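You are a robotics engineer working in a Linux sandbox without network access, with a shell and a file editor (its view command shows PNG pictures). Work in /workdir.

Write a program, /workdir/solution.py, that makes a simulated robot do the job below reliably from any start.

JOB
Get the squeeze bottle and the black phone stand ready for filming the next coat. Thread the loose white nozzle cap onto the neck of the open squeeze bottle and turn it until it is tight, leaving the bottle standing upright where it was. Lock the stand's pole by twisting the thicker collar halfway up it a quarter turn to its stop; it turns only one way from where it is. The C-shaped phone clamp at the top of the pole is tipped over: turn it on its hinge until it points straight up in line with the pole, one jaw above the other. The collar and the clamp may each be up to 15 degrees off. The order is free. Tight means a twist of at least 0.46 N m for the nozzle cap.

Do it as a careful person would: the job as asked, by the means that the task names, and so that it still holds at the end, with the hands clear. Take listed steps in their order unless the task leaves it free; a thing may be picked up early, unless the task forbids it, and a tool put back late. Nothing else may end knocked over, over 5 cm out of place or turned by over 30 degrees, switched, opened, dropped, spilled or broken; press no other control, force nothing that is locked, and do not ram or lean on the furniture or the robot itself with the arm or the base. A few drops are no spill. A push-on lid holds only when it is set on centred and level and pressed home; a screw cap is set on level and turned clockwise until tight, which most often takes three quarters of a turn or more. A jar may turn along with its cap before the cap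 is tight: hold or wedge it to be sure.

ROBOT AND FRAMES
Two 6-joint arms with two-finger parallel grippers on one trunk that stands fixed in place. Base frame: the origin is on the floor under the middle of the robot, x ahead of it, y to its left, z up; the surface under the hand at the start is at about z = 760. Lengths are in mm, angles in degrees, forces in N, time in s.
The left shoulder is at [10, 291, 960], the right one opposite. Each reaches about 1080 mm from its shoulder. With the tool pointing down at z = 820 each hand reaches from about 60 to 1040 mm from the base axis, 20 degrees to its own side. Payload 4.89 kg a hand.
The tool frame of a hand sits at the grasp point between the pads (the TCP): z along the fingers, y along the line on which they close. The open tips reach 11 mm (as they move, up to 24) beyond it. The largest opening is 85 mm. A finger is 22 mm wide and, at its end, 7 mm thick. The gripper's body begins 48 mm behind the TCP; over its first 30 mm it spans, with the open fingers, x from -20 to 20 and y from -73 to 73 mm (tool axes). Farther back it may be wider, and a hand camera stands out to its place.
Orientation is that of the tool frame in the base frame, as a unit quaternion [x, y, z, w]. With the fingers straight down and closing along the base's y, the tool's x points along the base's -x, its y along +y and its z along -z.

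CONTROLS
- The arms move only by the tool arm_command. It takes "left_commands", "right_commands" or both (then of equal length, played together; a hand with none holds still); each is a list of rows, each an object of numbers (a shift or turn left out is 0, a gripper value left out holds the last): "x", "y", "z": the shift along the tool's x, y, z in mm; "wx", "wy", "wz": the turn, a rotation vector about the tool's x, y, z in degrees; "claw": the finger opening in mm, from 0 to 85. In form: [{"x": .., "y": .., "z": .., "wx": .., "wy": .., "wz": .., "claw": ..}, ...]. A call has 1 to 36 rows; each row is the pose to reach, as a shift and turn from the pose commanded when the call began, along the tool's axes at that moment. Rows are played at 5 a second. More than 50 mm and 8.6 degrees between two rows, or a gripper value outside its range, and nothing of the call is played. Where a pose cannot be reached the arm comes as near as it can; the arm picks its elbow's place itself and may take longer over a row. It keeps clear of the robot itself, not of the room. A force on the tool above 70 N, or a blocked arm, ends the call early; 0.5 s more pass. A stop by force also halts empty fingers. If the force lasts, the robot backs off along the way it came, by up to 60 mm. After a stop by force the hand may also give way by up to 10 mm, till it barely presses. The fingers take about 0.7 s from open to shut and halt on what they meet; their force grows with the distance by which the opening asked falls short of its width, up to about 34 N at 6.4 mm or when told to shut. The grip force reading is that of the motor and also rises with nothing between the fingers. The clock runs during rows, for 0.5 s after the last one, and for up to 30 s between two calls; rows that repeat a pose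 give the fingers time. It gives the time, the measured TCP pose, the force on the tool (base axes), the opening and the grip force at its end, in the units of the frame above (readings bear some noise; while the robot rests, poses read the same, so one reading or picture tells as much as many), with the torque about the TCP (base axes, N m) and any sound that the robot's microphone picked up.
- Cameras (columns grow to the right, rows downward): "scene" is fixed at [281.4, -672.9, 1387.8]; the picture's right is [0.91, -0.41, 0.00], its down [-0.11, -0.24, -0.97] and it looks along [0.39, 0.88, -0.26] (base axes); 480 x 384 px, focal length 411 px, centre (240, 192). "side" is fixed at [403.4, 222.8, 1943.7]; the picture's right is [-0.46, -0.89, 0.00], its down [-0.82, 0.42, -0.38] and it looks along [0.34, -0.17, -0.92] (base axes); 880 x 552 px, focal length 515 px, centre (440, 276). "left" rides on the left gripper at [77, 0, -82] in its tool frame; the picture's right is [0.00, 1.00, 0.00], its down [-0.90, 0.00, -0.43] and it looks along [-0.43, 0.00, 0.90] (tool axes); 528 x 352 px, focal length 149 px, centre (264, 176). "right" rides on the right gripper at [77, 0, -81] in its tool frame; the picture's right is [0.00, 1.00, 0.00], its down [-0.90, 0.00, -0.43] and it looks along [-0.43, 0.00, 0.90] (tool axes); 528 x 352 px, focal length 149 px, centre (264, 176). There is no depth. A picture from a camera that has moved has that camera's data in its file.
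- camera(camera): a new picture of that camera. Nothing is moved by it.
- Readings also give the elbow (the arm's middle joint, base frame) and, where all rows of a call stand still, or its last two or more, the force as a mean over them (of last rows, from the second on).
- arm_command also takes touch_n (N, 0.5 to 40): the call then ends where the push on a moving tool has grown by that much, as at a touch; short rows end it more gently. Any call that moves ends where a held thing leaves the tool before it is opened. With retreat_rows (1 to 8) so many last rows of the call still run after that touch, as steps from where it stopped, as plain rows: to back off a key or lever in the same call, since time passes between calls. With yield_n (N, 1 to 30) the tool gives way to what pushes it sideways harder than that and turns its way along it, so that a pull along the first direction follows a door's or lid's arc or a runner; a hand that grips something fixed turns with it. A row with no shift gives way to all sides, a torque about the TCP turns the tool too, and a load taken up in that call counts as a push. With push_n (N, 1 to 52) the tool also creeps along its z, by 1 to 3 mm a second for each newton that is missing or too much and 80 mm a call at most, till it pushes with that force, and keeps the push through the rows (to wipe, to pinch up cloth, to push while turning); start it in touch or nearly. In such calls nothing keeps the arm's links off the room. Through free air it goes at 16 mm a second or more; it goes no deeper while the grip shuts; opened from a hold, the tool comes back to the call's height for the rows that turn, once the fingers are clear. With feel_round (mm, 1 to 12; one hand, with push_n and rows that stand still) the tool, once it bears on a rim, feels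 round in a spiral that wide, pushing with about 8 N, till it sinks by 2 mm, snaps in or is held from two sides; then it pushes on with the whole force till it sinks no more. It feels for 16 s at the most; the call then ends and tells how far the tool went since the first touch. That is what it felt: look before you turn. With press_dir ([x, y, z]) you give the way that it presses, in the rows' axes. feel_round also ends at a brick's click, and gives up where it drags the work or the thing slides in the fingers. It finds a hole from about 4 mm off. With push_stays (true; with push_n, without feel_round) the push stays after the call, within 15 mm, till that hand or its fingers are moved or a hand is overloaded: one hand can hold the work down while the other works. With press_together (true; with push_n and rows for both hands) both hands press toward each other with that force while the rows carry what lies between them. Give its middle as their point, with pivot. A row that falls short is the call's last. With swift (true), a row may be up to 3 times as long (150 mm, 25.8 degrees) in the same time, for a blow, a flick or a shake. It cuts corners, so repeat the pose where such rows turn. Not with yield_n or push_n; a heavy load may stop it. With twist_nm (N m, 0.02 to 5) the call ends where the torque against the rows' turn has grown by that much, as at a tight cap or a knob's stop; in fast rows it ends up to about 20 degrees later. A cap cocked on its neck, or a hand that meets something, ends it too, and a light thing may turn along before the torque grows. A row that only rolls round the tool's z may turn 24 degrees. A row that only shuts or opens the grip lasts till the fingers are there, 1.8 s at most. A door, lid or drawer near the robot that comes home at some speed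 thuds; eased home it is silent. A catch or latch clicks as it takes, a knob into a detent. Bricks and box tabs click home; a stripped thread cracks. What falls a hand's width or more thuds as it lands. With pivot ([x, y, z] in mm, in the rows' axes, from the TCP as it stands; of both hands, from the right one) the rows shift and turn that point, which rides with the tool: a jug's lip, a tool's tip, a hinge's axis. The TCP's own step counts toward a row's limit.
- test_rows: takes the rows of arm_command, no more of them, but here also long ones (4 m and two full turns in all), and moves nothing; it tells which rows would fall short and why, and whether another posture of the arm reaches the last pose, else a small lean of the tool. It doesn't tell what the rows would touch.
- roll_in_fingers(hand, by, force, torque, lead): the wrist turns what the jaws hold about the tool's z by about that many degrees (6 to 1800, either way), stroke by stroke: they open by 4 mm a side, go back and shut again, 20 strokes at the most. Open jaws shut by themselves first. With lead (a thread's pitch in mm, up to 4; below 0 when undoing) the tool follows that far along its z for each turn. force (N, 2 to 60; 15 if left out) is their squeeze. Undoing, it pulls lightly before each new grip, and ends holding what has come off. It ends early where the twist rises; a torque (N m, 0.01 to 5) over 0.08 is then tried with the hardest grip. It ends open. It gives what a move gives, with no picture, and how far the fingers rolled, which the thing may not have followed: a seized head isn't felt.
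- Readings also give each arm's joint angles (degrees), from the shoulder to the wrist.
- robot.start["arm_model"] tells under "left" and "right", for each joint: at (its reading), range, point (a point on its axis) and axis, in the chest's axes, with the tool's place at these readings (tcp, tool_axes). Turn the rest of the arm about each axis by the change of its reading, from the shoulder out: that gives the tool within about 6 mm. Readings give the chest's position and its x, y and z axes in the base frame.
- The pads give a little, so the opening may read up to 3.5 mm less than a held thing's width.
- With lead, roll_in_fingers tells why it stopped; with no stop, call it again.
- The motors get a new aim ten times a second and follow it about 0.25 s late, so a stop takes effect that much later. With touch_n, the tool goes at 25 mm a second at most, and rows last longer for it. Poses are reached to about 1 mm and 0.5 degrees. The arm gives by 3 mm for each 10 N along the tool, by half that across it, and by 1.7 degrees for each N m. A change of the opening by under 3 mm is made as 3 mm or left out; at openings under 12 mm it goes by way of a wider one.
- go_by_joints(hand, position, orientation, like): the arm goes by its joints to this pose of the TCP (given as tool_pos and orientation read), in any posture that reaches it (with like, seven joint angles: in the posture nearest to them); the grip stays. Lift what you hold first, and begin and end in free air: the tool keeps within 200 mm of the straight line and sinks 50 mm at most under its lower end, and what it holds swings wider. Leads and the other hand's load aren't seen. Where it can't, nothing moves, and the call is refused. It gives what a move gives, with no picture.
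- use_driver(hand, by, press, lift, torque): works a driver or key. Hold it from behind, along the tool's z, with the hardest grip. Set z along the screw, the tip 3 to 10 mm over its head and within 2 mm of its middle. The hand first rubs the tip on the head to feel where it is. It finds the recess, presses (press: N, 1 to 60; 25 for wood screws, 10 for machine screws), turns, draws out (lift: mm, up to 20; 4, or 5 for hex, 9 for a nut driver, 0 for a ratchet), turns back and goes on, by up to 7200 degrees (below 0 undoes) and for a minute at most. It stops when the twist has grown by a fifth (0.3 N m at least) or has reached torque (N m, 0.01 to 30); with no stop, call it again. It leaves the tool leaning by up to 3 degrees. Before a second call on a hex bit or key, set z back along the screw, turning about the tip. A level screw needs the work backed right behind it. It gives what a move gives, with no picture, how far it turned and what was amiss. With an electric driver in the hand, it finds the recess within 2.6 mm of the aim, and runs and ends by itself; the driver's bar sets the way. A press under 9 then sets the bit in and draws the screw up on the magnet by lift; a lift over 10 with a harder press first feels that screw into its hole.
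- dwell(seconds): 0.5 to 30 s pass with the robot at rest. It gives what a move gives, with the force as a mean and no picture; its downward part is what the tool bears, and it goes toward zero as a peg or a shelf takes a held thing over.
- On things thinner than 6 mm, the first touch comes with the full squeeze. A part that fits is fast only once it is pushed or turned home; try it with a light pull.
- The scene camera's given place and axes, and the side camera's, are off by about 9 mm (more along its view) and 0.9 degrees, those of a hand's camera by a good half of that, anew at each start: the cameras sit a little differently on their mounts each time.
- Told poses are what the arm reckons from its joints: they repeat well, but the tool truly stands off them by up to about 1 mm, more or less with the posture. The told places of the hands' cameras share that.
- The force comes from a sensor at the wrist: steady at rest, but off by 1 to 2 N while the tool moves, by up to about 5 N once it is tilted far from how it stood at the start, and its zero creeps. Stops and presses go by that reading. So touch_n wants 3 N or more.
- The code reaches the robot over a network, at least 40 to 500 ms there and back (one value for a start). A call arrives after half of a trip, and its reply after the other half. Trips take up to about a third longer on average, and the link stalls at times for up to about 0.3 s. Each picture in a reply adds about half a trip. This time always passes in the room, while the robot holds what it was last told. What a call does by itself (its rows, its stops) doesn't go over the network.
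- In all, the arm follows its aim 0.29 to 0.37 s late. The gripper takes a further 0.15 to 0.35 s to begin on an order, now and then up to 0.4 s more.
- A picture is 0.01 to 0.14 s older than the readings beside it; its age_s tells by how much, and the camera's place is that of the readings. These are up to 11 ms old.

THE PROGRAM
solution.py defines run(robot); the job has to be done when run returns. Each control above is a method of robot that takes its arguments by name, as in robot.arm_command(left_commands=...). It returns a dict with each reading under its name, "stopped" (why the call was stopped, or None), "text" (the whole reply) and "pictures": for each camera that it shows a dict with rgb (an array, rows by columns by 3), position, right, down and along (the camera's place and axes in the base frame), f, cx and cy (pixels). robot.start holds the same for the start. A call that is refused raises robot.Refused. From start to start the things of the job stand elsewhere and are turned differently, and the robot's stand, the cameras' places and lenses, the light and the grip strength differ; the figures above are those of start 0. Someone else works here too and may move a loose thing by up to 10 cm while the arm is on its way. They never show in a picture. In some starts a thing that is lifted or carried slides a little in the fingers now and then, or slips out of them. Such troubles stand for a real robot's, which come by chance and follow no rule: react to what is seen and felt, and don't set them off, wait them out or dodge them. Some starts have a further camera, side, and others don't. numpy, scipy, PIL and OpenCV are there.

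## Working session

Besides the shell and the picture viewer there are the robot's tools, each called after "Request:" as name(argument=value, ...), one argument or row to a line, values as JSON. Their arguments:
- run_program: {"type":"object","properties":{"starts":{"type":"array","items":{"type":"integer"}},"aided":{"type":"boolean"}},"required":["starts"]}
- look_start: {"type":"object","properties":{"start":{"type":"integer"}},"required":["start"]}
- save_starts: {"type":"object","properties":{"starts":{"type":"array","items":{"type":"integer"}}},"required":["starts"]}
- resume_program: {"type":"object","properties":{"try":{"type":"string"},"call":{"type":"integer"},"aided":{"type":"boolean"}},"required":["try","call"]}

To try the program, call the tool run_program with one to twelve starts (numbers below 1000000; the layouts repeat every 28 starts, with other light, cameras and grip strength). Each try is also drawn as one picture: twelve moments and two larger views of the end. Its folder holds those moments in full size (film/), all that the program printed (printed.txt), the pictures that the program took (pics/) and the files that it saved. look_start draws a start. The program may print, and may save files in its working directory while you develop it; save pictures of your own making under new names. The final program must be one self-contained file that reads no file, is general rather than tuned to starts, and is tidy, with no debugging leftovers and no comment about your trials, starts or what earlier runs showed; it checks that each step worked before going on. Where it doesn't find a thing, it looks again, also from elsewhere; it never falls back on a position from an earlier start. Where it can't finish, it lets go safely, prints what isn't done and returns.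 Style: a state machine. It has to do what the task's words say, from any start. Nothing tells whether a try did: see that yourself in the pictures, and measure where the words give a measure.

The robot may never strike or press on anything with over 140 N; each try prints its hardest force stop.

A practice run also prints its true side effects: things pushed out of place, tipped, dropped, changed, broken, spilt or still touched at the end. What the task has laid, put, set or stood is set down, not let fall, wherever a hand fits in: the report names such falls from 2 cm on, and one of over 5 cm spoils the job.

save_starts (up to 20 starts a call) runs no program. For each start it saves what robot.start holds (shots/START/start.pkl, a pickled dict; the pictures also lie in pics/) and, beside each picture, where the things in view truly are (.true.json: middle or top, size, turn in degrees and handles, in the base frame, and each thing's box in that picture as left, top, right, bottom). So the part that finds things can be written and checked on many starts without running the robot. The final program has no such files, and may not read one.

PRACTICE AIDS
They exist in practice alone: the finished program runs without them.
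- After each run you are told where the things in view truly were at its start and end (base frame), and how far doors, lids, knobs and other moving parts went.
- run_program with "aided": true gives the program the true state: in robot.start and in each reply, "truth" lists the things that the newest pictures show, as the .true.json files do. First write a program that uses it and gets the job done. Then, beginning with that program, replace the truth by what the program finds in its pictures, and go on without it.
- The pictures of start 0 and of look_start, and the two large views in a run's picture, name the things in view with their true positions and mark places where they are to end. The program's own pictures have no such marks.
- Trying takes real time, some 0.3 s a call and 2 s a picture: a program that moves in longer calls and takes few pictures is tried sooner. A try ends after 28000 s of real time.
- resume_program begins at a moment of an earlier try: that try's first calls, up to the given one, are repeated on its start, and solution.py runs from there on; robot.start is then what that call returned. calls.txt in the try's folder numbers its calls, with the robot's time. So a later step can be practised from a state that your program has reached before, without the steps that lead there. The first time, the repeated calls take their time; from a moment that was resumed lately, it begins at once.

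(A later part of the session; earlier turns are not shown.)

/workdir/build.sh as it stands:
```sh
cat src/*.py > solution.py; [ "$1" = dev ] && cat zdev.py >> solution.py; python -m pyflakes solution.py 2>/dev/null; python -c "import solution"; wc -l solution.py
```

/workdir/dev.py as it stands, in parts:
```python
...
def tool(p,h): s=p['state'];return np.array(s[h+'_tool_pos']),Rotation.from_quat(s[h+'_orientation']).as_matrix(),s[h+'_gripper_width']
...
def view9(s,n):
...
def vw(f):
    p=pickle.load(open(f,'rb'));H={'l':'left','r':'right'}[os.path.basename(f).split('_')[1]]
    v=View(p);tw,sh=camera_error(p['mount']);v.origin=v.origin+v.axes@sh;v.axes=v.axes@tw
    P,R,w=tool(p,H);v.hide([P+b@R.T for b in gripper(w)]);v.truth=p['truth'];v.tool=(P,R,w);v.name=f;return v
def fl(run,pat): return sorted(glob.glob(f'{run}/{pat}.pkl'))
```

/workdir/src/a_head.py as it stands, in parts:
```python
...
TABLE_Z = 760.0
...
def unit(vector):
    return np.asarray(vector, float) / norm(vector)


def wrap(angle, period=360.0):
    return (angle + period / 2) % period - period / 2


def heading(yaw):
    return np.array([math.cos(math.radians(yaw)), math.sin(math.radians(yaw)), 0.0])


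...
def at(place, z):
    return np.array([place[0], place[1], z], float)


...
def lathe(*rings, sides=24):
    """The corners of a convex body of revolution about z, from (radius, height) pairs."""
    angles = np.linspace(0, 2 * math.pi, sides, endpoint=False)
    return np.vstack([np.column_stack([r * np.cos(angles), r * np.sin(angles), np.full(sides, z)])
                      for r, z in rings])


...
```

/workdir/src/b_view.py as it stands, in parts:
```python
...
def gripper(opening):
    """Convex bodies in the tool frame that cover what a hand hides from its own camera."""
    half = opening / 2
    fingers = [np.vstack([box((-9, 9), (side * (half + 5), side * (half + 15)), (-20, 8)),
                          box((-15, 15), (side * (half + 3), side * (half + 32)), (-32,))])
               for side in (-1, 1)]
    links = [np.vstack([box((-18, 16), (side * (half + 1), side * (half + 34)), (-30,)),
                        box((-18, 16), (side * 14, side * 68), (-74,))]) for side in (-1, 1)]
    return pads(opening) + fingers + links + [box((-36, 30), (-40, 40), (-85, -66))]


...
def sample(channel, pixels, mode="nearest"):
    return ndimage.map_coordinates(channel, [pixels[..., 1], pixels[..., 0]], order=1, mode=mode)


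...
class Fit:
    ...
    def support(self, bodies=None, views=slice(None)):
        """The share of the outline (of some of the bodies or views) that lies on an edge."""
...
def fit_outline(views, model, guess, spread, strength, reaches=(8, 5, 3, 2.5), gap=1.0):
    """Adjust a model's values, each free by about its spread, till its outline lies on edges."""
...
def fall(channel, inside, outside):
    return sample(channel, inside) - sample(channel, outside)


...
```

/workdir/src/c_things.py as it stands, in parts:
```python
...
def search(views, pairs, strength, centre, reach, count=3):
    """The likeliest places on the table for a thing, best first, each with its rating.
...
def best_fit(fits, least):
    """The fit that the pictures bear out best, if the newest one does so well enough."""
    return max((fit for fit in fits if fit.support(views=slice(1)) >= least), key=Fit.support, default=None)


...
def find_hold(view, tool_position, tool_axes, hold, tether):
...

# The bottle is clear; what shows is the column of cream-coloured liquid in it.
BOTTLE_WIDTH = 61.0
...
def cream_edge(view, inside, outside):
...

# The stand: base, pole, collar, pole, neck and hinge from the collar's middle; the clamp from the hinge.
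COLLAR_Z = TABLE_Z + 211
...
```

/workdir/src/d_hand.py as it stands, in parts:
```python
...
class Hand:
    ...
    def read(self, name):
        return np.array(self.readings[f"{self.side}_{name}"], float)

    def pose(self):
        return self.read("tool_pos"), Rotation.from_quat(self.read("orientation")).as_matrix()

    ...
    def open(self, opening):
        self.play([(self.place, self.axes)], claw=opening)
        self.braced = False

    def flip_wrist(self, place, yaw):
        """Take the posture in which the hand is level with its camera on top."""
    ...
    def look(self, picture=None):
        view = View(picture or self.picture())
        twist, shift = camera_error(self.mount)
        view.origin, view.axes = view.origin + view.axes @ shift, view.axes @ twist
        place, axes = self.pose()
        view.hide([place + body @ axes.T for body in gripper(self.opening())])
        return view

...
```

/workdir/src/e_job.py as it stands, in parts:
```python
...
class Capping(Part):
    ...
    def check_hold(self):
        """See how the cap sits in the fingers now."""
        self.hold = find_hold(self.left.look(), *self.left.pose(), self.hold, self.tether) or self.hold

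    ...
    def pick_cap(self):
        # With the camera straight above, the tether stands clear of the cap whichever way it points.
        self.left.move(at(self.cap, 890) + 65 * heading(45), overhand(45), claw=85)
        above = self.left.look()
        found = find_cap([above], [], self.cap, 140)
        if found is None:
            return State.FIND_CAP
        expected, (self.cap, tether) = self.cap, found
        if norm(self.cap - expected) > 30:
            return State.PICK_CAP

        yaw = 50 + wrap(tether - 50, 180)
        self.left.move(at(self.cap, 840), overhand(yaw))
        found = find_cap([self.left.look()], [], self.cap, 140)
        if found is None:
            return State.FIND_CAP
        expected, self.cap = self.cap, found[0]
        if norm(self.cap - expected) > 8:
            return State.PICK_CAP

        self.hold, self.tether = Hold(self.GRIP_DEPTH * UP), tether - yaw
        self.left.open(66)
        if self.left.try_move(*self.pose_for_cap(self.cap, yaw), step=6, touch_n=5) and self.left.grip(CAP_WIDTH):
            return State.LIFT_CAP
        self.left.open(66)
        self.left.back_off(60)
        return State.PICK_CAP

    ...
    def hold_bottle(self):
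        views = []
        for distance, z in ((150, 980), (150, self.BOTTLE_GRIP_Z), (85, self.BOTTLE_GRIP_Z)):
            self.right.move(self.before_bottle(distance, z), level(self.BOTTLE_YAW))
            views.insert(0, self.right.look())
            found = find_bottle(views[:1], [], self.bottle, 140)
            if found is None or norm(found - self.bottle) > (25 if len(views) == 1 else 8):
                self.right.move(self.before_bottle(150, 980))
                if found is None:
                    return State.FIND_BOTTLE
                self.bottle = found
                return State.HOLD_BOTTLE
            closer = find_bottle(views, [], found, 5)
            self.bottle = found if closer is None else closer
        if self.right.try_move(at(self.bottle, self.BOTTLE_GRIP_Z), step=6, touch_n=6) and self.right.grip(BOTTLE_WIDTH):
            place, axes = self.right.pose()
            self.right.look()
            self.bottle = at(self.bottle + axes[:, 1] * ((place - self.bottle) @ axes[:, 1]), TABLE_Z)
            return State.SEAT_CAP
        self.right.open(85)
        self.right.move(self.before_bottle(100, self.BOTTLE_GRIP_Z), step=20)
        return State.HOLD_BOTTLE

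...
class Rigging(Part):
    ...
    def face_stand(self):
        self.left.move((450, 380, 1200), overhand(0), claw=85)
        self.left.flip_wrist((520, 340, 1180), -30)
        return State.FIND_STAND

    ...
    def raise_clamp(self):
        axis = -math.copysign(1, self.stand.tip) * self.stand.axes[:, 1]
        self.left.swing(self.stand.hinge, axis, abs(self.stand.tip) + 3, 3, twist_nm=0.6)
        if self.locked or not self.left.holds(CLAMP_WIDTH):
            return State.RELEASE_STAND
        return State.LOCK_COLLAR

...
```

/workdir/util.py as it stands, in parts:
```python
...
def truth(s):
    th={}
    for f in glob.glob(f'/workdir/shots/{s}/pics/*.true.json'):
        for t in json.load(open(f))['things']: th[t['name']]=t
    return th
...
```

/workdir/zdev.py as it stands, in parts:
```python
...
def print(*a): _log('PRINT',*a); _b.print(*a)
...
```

View /workdir/v/a.png

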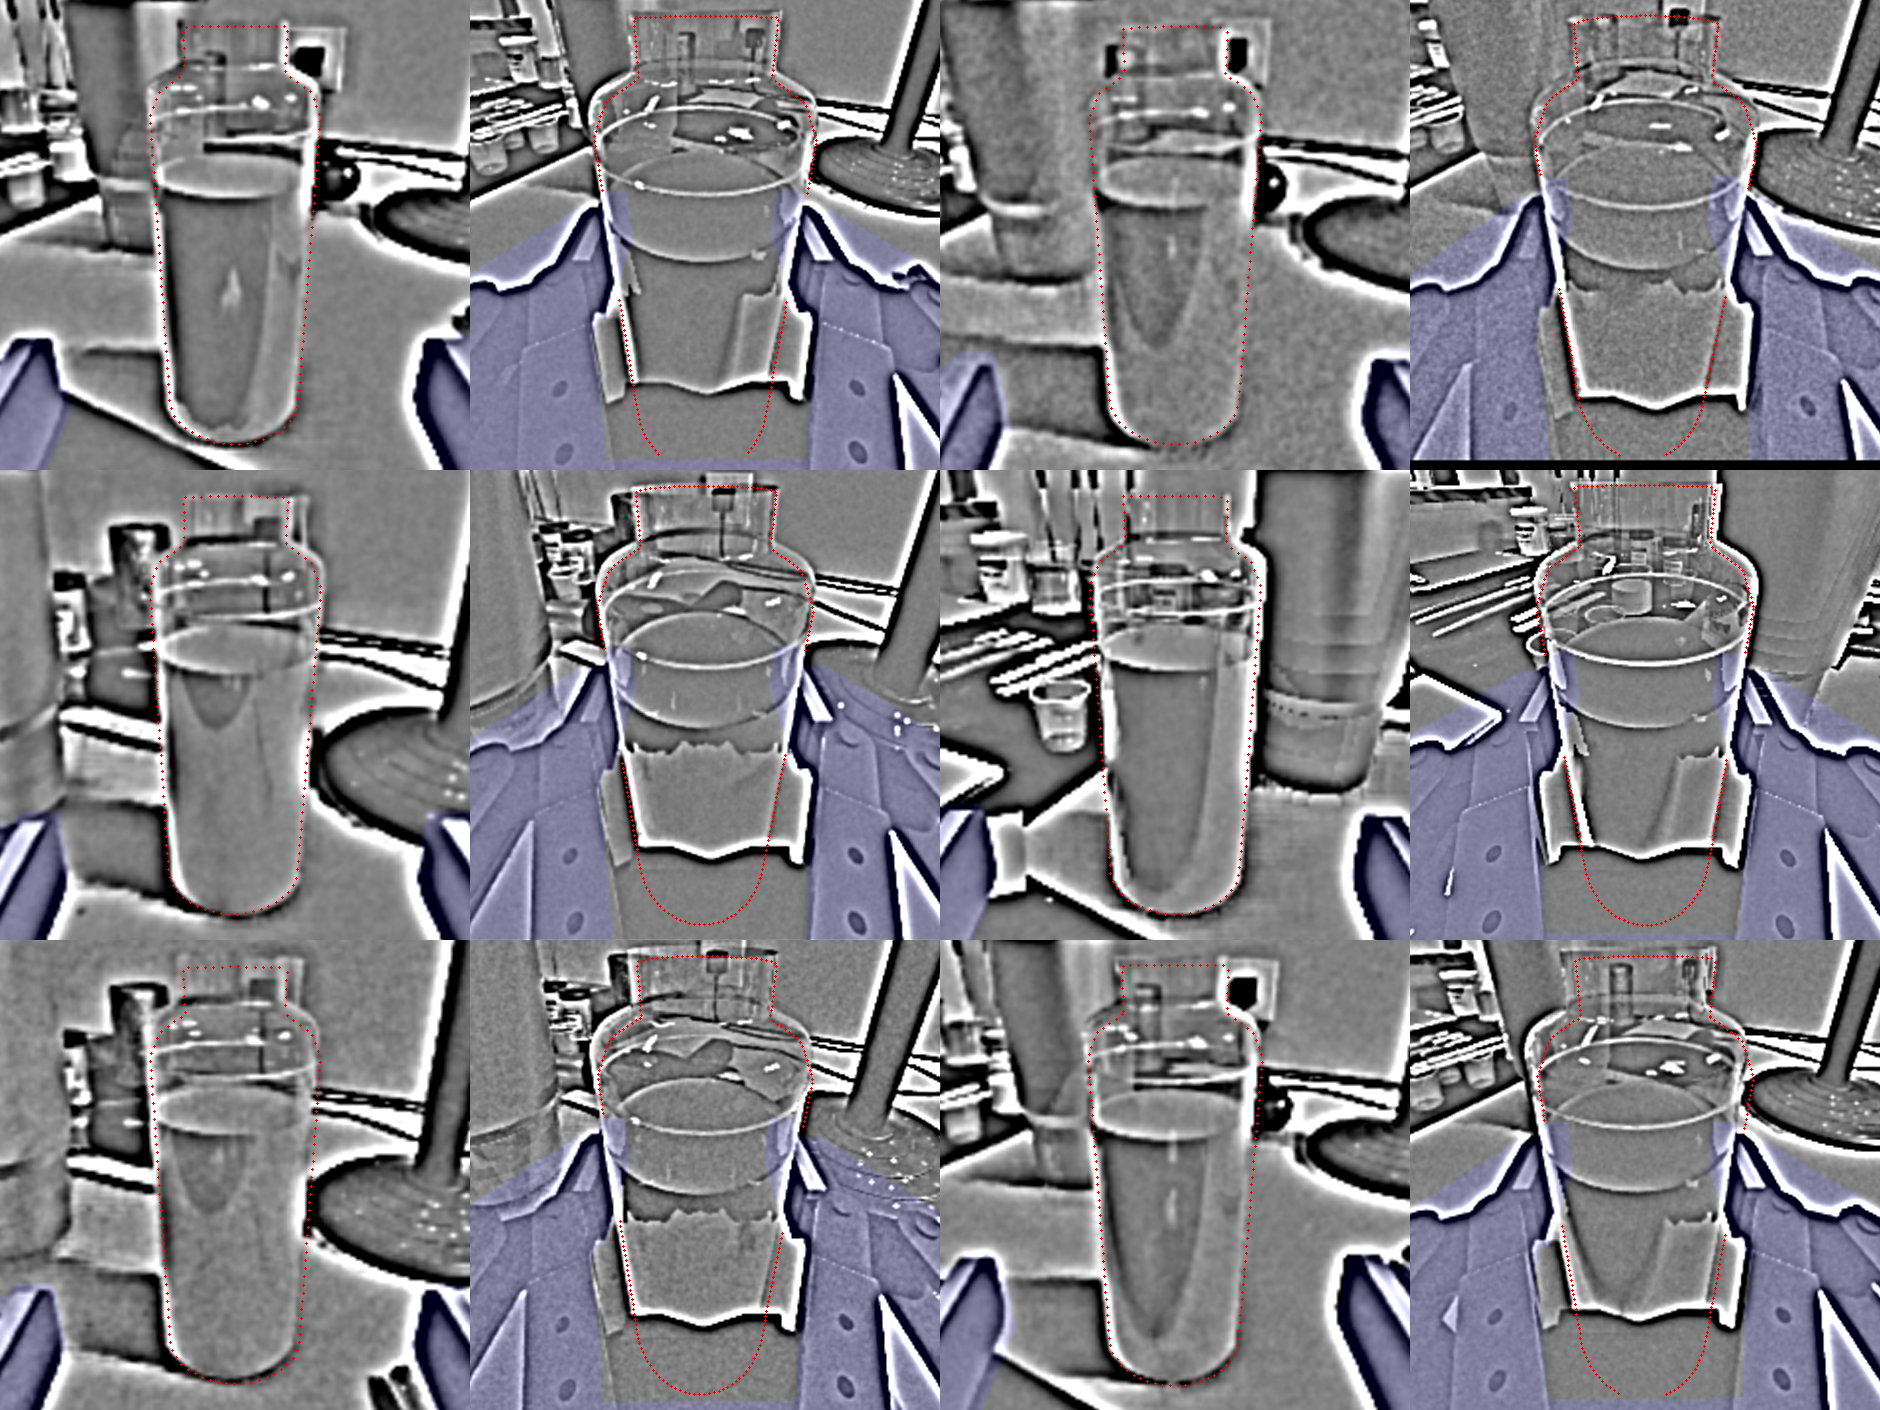

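```bash
cd /workdir && sed -i 's/box((-36, 30), (-40, 40), (-85, -66))/box((-36, 30), (-40, 40), (-85, -56))/' src/b_view.py && cat > t6.py <<'E'
from dev import *
import dev
sets=[[view9(s,n) for n in('r_bot1','r_bot2','r_bot4')] for s in(1,3,7,12,14,18)]
f=fl('runs/011_start2','*r_hold_bottle');sets+=[[vw(f[i]) for i in(0,3,5)],[vw(f[i]) for i in(2,4,5)]]
A=np.array([heading(30)[:2],heading(120)[:2]])
def bright_line(view,inside,outside):
    mid=sample(view.light,(inside+outside)/2)
    return (mid-np.maximum(sample(view.light,inside),sample(view.light,outside)))/0.03
ims=[]
for vs in sets:
    v=vs[2];B=np.array(v.truth['squeeze bottle']['centre'][:2]);o=[]
    for d in(-8,-4,0,4,8):
        ft=fit_outline([v],lambda q:[q+lathe((30,0),sides=48)],(*(B+d*A[0]),888),(8,8,4),bright_line,gap=2,reaches=(10,6,3,2.5))
        o.append('%5.1f %5.1f %5.1f %.2f'%(*(A@(ft.values[:2]-B)),ft.values[2],ft.support()))
    print(' | '.join(o),A@(ft.values[:2]-v.tool[0][:2]))
def mixed(view,inside,outside):
    c=cream_edge(view,inside,outside)
    q=(inside-outside)/4
    return c+np.clip(c+.3,0,1)*np.clip(abs(fall(view.light,inside-q,outside+q))/.06,0,1.5)
PAIRS = ([((side * 14, 0, z), (side * 42, 0, z)) for side in (-1, 1) for z in range(10, 115, 25)]
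                + [((0, -28, 9), (0, -42, 0)), ((0, 16, 110), (0, 34, 122))] * 3)
def bb(v): return [at(v,760)+lathe((27,2),(29.7,6),(29.7,113.5),sides=32)]
for e in (cream_edge,mixed):
  print(e)
  for vs in sets:
    o=[]
    for use in ([0],[1],[0,1]):
        V=[vs[i] for i in use][::-1];B=np.array(V[0].truth['squeeze bottle']['centre'][:2])
        g=search(V,PAIRS,cream_edge,B+2,60,1)[0][0]
        ft=max([fit_outline(V,bb,g[:2]+d*A[0],(15,15),e,gap=2) for d in(-15,0,15)],key=Fit.support)
        o.append('%5.1f: %5.1f %5.1f %.2f'%(A[0]@(g[:2]-B),*(A@(ft.values[:2]-B)),ft.support()))
    print(' | '.join(o))
E
python t6.py
```

```text
 -0.7   0.8 891.4 0.82 |  -0.7   0.8 891.4 0.82 |  -0.7   0.8 891.4 0.82 |  -0.7   0.7 891.4 0.82 |  -0.7   0.7 891.4 0.82 [-0.29  0.64]
 -8.9  -1.0 894.0 0.38 |   0.5   0.1 890.5 0.79 |   0.5   0.1 890.5 0.80 |   0.5   0.1 890.5 0.80 |   0.5   0.1 890.5 0.80 [0.14 0.03]
  0.4  -0.7 891.0 0.83 |   0.4  -0.7 891.0 0.83 |   0.4  -0.7 891.0 0.84 |   0.5  -0.7 891.0 0.82 |   0.5  -0.7 891.0 0.82 [ 0.54 -0.17]
-10.8   0.4 893.5 0.31 |   1.2  -0.0 890.1 0.71 |   1.2  -0.1 890.1 0.70 |   1.2  -0.1 890.1 0.70 |   1.1  -0.1 890.1 0.70 [0.8  0.31]
 -1.2  -0.3 890.9 0.90 |  -1.2  -0.3 890.9 0.90 |  -1.2  -0.3 890.9 0.90 |  -1.2  -0.3 890.9 0.90 |  -1.2  -0.3 890.9 0.90 [-0.87 -0.58]
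-13.4   1.6 890.6 0.15 |  -2.1   0.3 893.7 0.72 |  -2.1   0.3 893.7 0.72 |  -2.0   0.4 893.7 0.73 |  -2.0   0.4 893.7 0.73 [-1.94 -1.3 ]
  0.1   2.3 892.2 0.82 |   0.1   2.3 892.2 0.82 |   0.1   2.3 892.2 0.82 |   0.1   2.3 892.2 0.82 |   0.2   2.3 892.2 0.82 [0.46 1.47]
  0.1   2.3 892.2 0.82 |   0.1   2.3 892.2 0.82 |   0.1   2.3 892.2 0.82 |   0.1   2.3 892.2 0.82 |   0.2   2.3 892.2 0.82 [0.46 1.47]
<function cream_edge at 0x7f8042d1dbc0>
  9.6:   2.9  -0.2 0.63 |   0.2:   0.4   0.6 0.70 |   7.1:   1.8   0.6 0.68
  7.1:  -1.5   0.8 0.55 |   7.1:  -1.1  -0.6 0.52 |   7.1:  -1.4  -0.4 0.50
  5.2:  -1.1   0.0 0.84 |   0.2:  -1.1  -0.6 0.91 |   7.1:  -1.1  -0.5 0.87
  7.1:  -1.0  -3.0 0.87 |   9.6:  -1.4  -0.8 0.88 |   7.1:  -1.2  -1.1 0.82
  9.6:   0.3  -0.2 0.84 |  16.4:  -0.8  -1.0 0.82 |   5.2:  -0.5  -0.8 0.83
 12.1:   6.7   3.4 0.91 |   9.6:   3.1   2.0 0.78 |  12.1:   5.0   2.4 0.77
  9.6:  28.2   1.9 0.59 |   7.1:   3.0   1.2 0.65 |   7.1:  27.4   2.7 0.57
  9.6:   2.3  -1.8 0.49 |   0.2:   2.0   0.8 0.77 |   2.7:   2.1   0.7 0.65
<function mixed at 0x7f805d4bc040>
  9.6:   0.1   2.0 0.86 |   0.2:   0.6   0.7 0.85 |   7.1:   6.1   1.4 0.88
  7.1:  -1.8  -1.9 0.73 |   7.1:  -1.4  -1.1 0.78 |   7.1:  -1.4  -1.4 0.71
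  5.2:  -2.1   0.2 0.90 |   0.2:  -1.4  -0.6 0.92 |   7.1:  -1.6  -0.4 0.91
  7.1:  -1.4  -2.7 0.98 |   9.6:  -2.1  -0.9 0.98 |   7.1:  -1.8  -1.3 0.93
  9.6:  -0.1  -0.8 0.97 |  16.4:  -1.3  -1.0 0.95 |   5.2:  -1.2  -1.0 0.95
 12.1:   5.7   3.0 0.94 |   9.6:   2.9   2.0 0.91 |  12.1:   3.2   2.1 0.89
  9.6:   0.9  -1.4 0.75 |   7.1:   8.7   1.5 0.80 |   7.1:   2.5   0.7 0.76
  9.6:   0.8  -1.7 0.66 |   0.2:   1.5   0.7 0.87 |   2.7:   1.4   0.6 0.78
```

```bash
cd /workdir && python - <<'E'
s=open('src/c_things.py').read()
a=s.index("# The bottle is clear");b=s.index("# The stand: base")
s=s[:a]+'''# The bottle is clear: what shows is its cream-coloured liquid and, from near, a seam round its wall.
BOTTLE_WIDTH = 61.0
SEAM_Z, NECK_Z = TABLE_Z + 131, TABLE_Z + 163
BOTTLE_PAIRS = ([((side * 14, 0, z), (side * 42, 0, z)) for side in (-1, 1) for z in range(10, 115, 25)]
                + [((0, -26, 11), (0, -40, 0)), ((0, 18, 112), (0, 34, 126))] * 3)
LIQUID = lathe((27, 2), (29.7, 6), (29.7, 113.5), sides=32)
SEAM = lathe((30, 0), sides=48)


def cream_step(view, inside, outside):
    yellow = sample(view.yellow, inside)
    creamy = (np.clip((sample(view.light, inside) - 0.1) / 0.15, 0, 1)
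              * np.clip((0.07 - abs(sample(view.red, inside) - 0.01)) / 0.025, 0, 1)
              * np.clip(np.minimum((yellow + 0.005) / 0.02, (0.19 - yellow) / 0.05), 0, 1))
    step = (yellow - sample(view.yellow, outside)) / 0.02
    return creamy * np.sign(step) * np.minimum(abs(step), np.sqrt(abs(step)))


def cream_edge(view, inside, outside):
    """Colour tells which edge is the liquid's; brightness, being sharper, tells just where it is."""
    step, closer = cream_step(view, inside, outside), (outside - inside) / 4
    sharp = abs(fall(view.light, inside + closer, outside - closer)) / 0.06
    return step + np.clip(step + 0.3, 0, 1) * np.minimum(sharp, 1.5)


def bright_line(view, inside, outside):
    beside = np.maximum(sample(view.light, inside), sample(view.light, outside))
    return (sample(view.light, (inside + outside) / 2) - beside) / 0.03


def find_bottle(views, hints, centre, reach):
    """The foot of the upright bottle, or None."""
    for place, _ in search(views + hints, BOTTLE_PAIRS, cream_step, centre, reach):
        away = unit((place - views[0].origin)[:2])
        fit = best_fit([fit_outline(views, lambda values: [at(values, TABLE_Z) + LIQUID], place[:2] + shift * away,
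                                    (15, 15), cream_edge, gap=2) for shift in (-20, -5, 10)], 0.6)
        if fit:
            return at(fit.values, TABLE_Z)
    return None


def find_seam(view, near):
    """The foot of the bottle between the fingers, told more exactly by its seam, or None."""
    away = unit((near - view.origin) * (1, 1, 0))
    fit = best_fit([fit_outline([view], lambda values: [values + SEAM], at(near + shift * away, SEAM_Z), (8, 8, 1),
                                bright_line, reaches=(10, 6, 3, 2.5), gap=2) for shift in (-10, -5, 0, 5, 10)], 0.5)
    return fit and at(fit.values, TABLE_Z)


'''+s[b:]
open('src/c_things.py','w').write(s)
s=open('src/e_job.py').read()
s=s.replace("self.hold = find_hold(self.left.look(), *self.left.pose(), self.hold, self.tether) or self.hold","self.left.look()")
s=s.replace("yaw = 50 + wrap(tether - 50, 180)","yaw = 50 + wrap(tether + 14 - 50, 180)")
s=s.replace("(25 if len(views) == 1 else 8)","(30 if len(views) == 1 else 15)")
s=s.replace("""            self.right.look()
            self.bottle = at(self.bottle + axes[:, 1] * ((place - self.bottle) @ axes[:, 1]), TABLE_Z)
""","""            seen = find_seam(self.right.look(), place)
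            ahead = 0.0 if seen is None else (seen - at(place, TABLE_Z)) @ heading(self.BOTTLE_YAW)
            self.bottle = at(place + ahead * axes[:, 2], TABLE_Z)
""")
s=s.replace("self.left.flip_wrist((520, 340, 1180), -30)","self.left.flip_wrist((560, 280, 1180), -45)").replace("abs(self.stand.tip) + 3","abs(self.stand.tip) + 1")
open('src/e_job.py','w').write(s)
E
sh build.sh dev
cat > sm.py <<'E'
import sys,glob,re
for r in sorted(glob.glob(f'/workdir/runs/{int(sys.argv[1]):03d}_*'),key=lambda s:int(s.split('start')[1])):
    L=open(r+'/log.txt').read().split('\n')
    st=[l.split()[1] for l in L if l.startswith('STATE')]
    ab=[''.join(w[:2] if i==0 else w[:3].title() for i,w in enumerate(x.split('_'))) for x in st]
    print(r.split('/')[-1],' '.join(ab),'FEEL'*sum('since the first touch' in l for l in L))
    print('    ',' '.join(re.sub(r'The |is |degrees|at its stop |and the ','',l[6:]) for l in L if l.startswith('PRINT')),[l for l in L if 'Error' in l] or '')
E
```

```text
1026 solution.py
```

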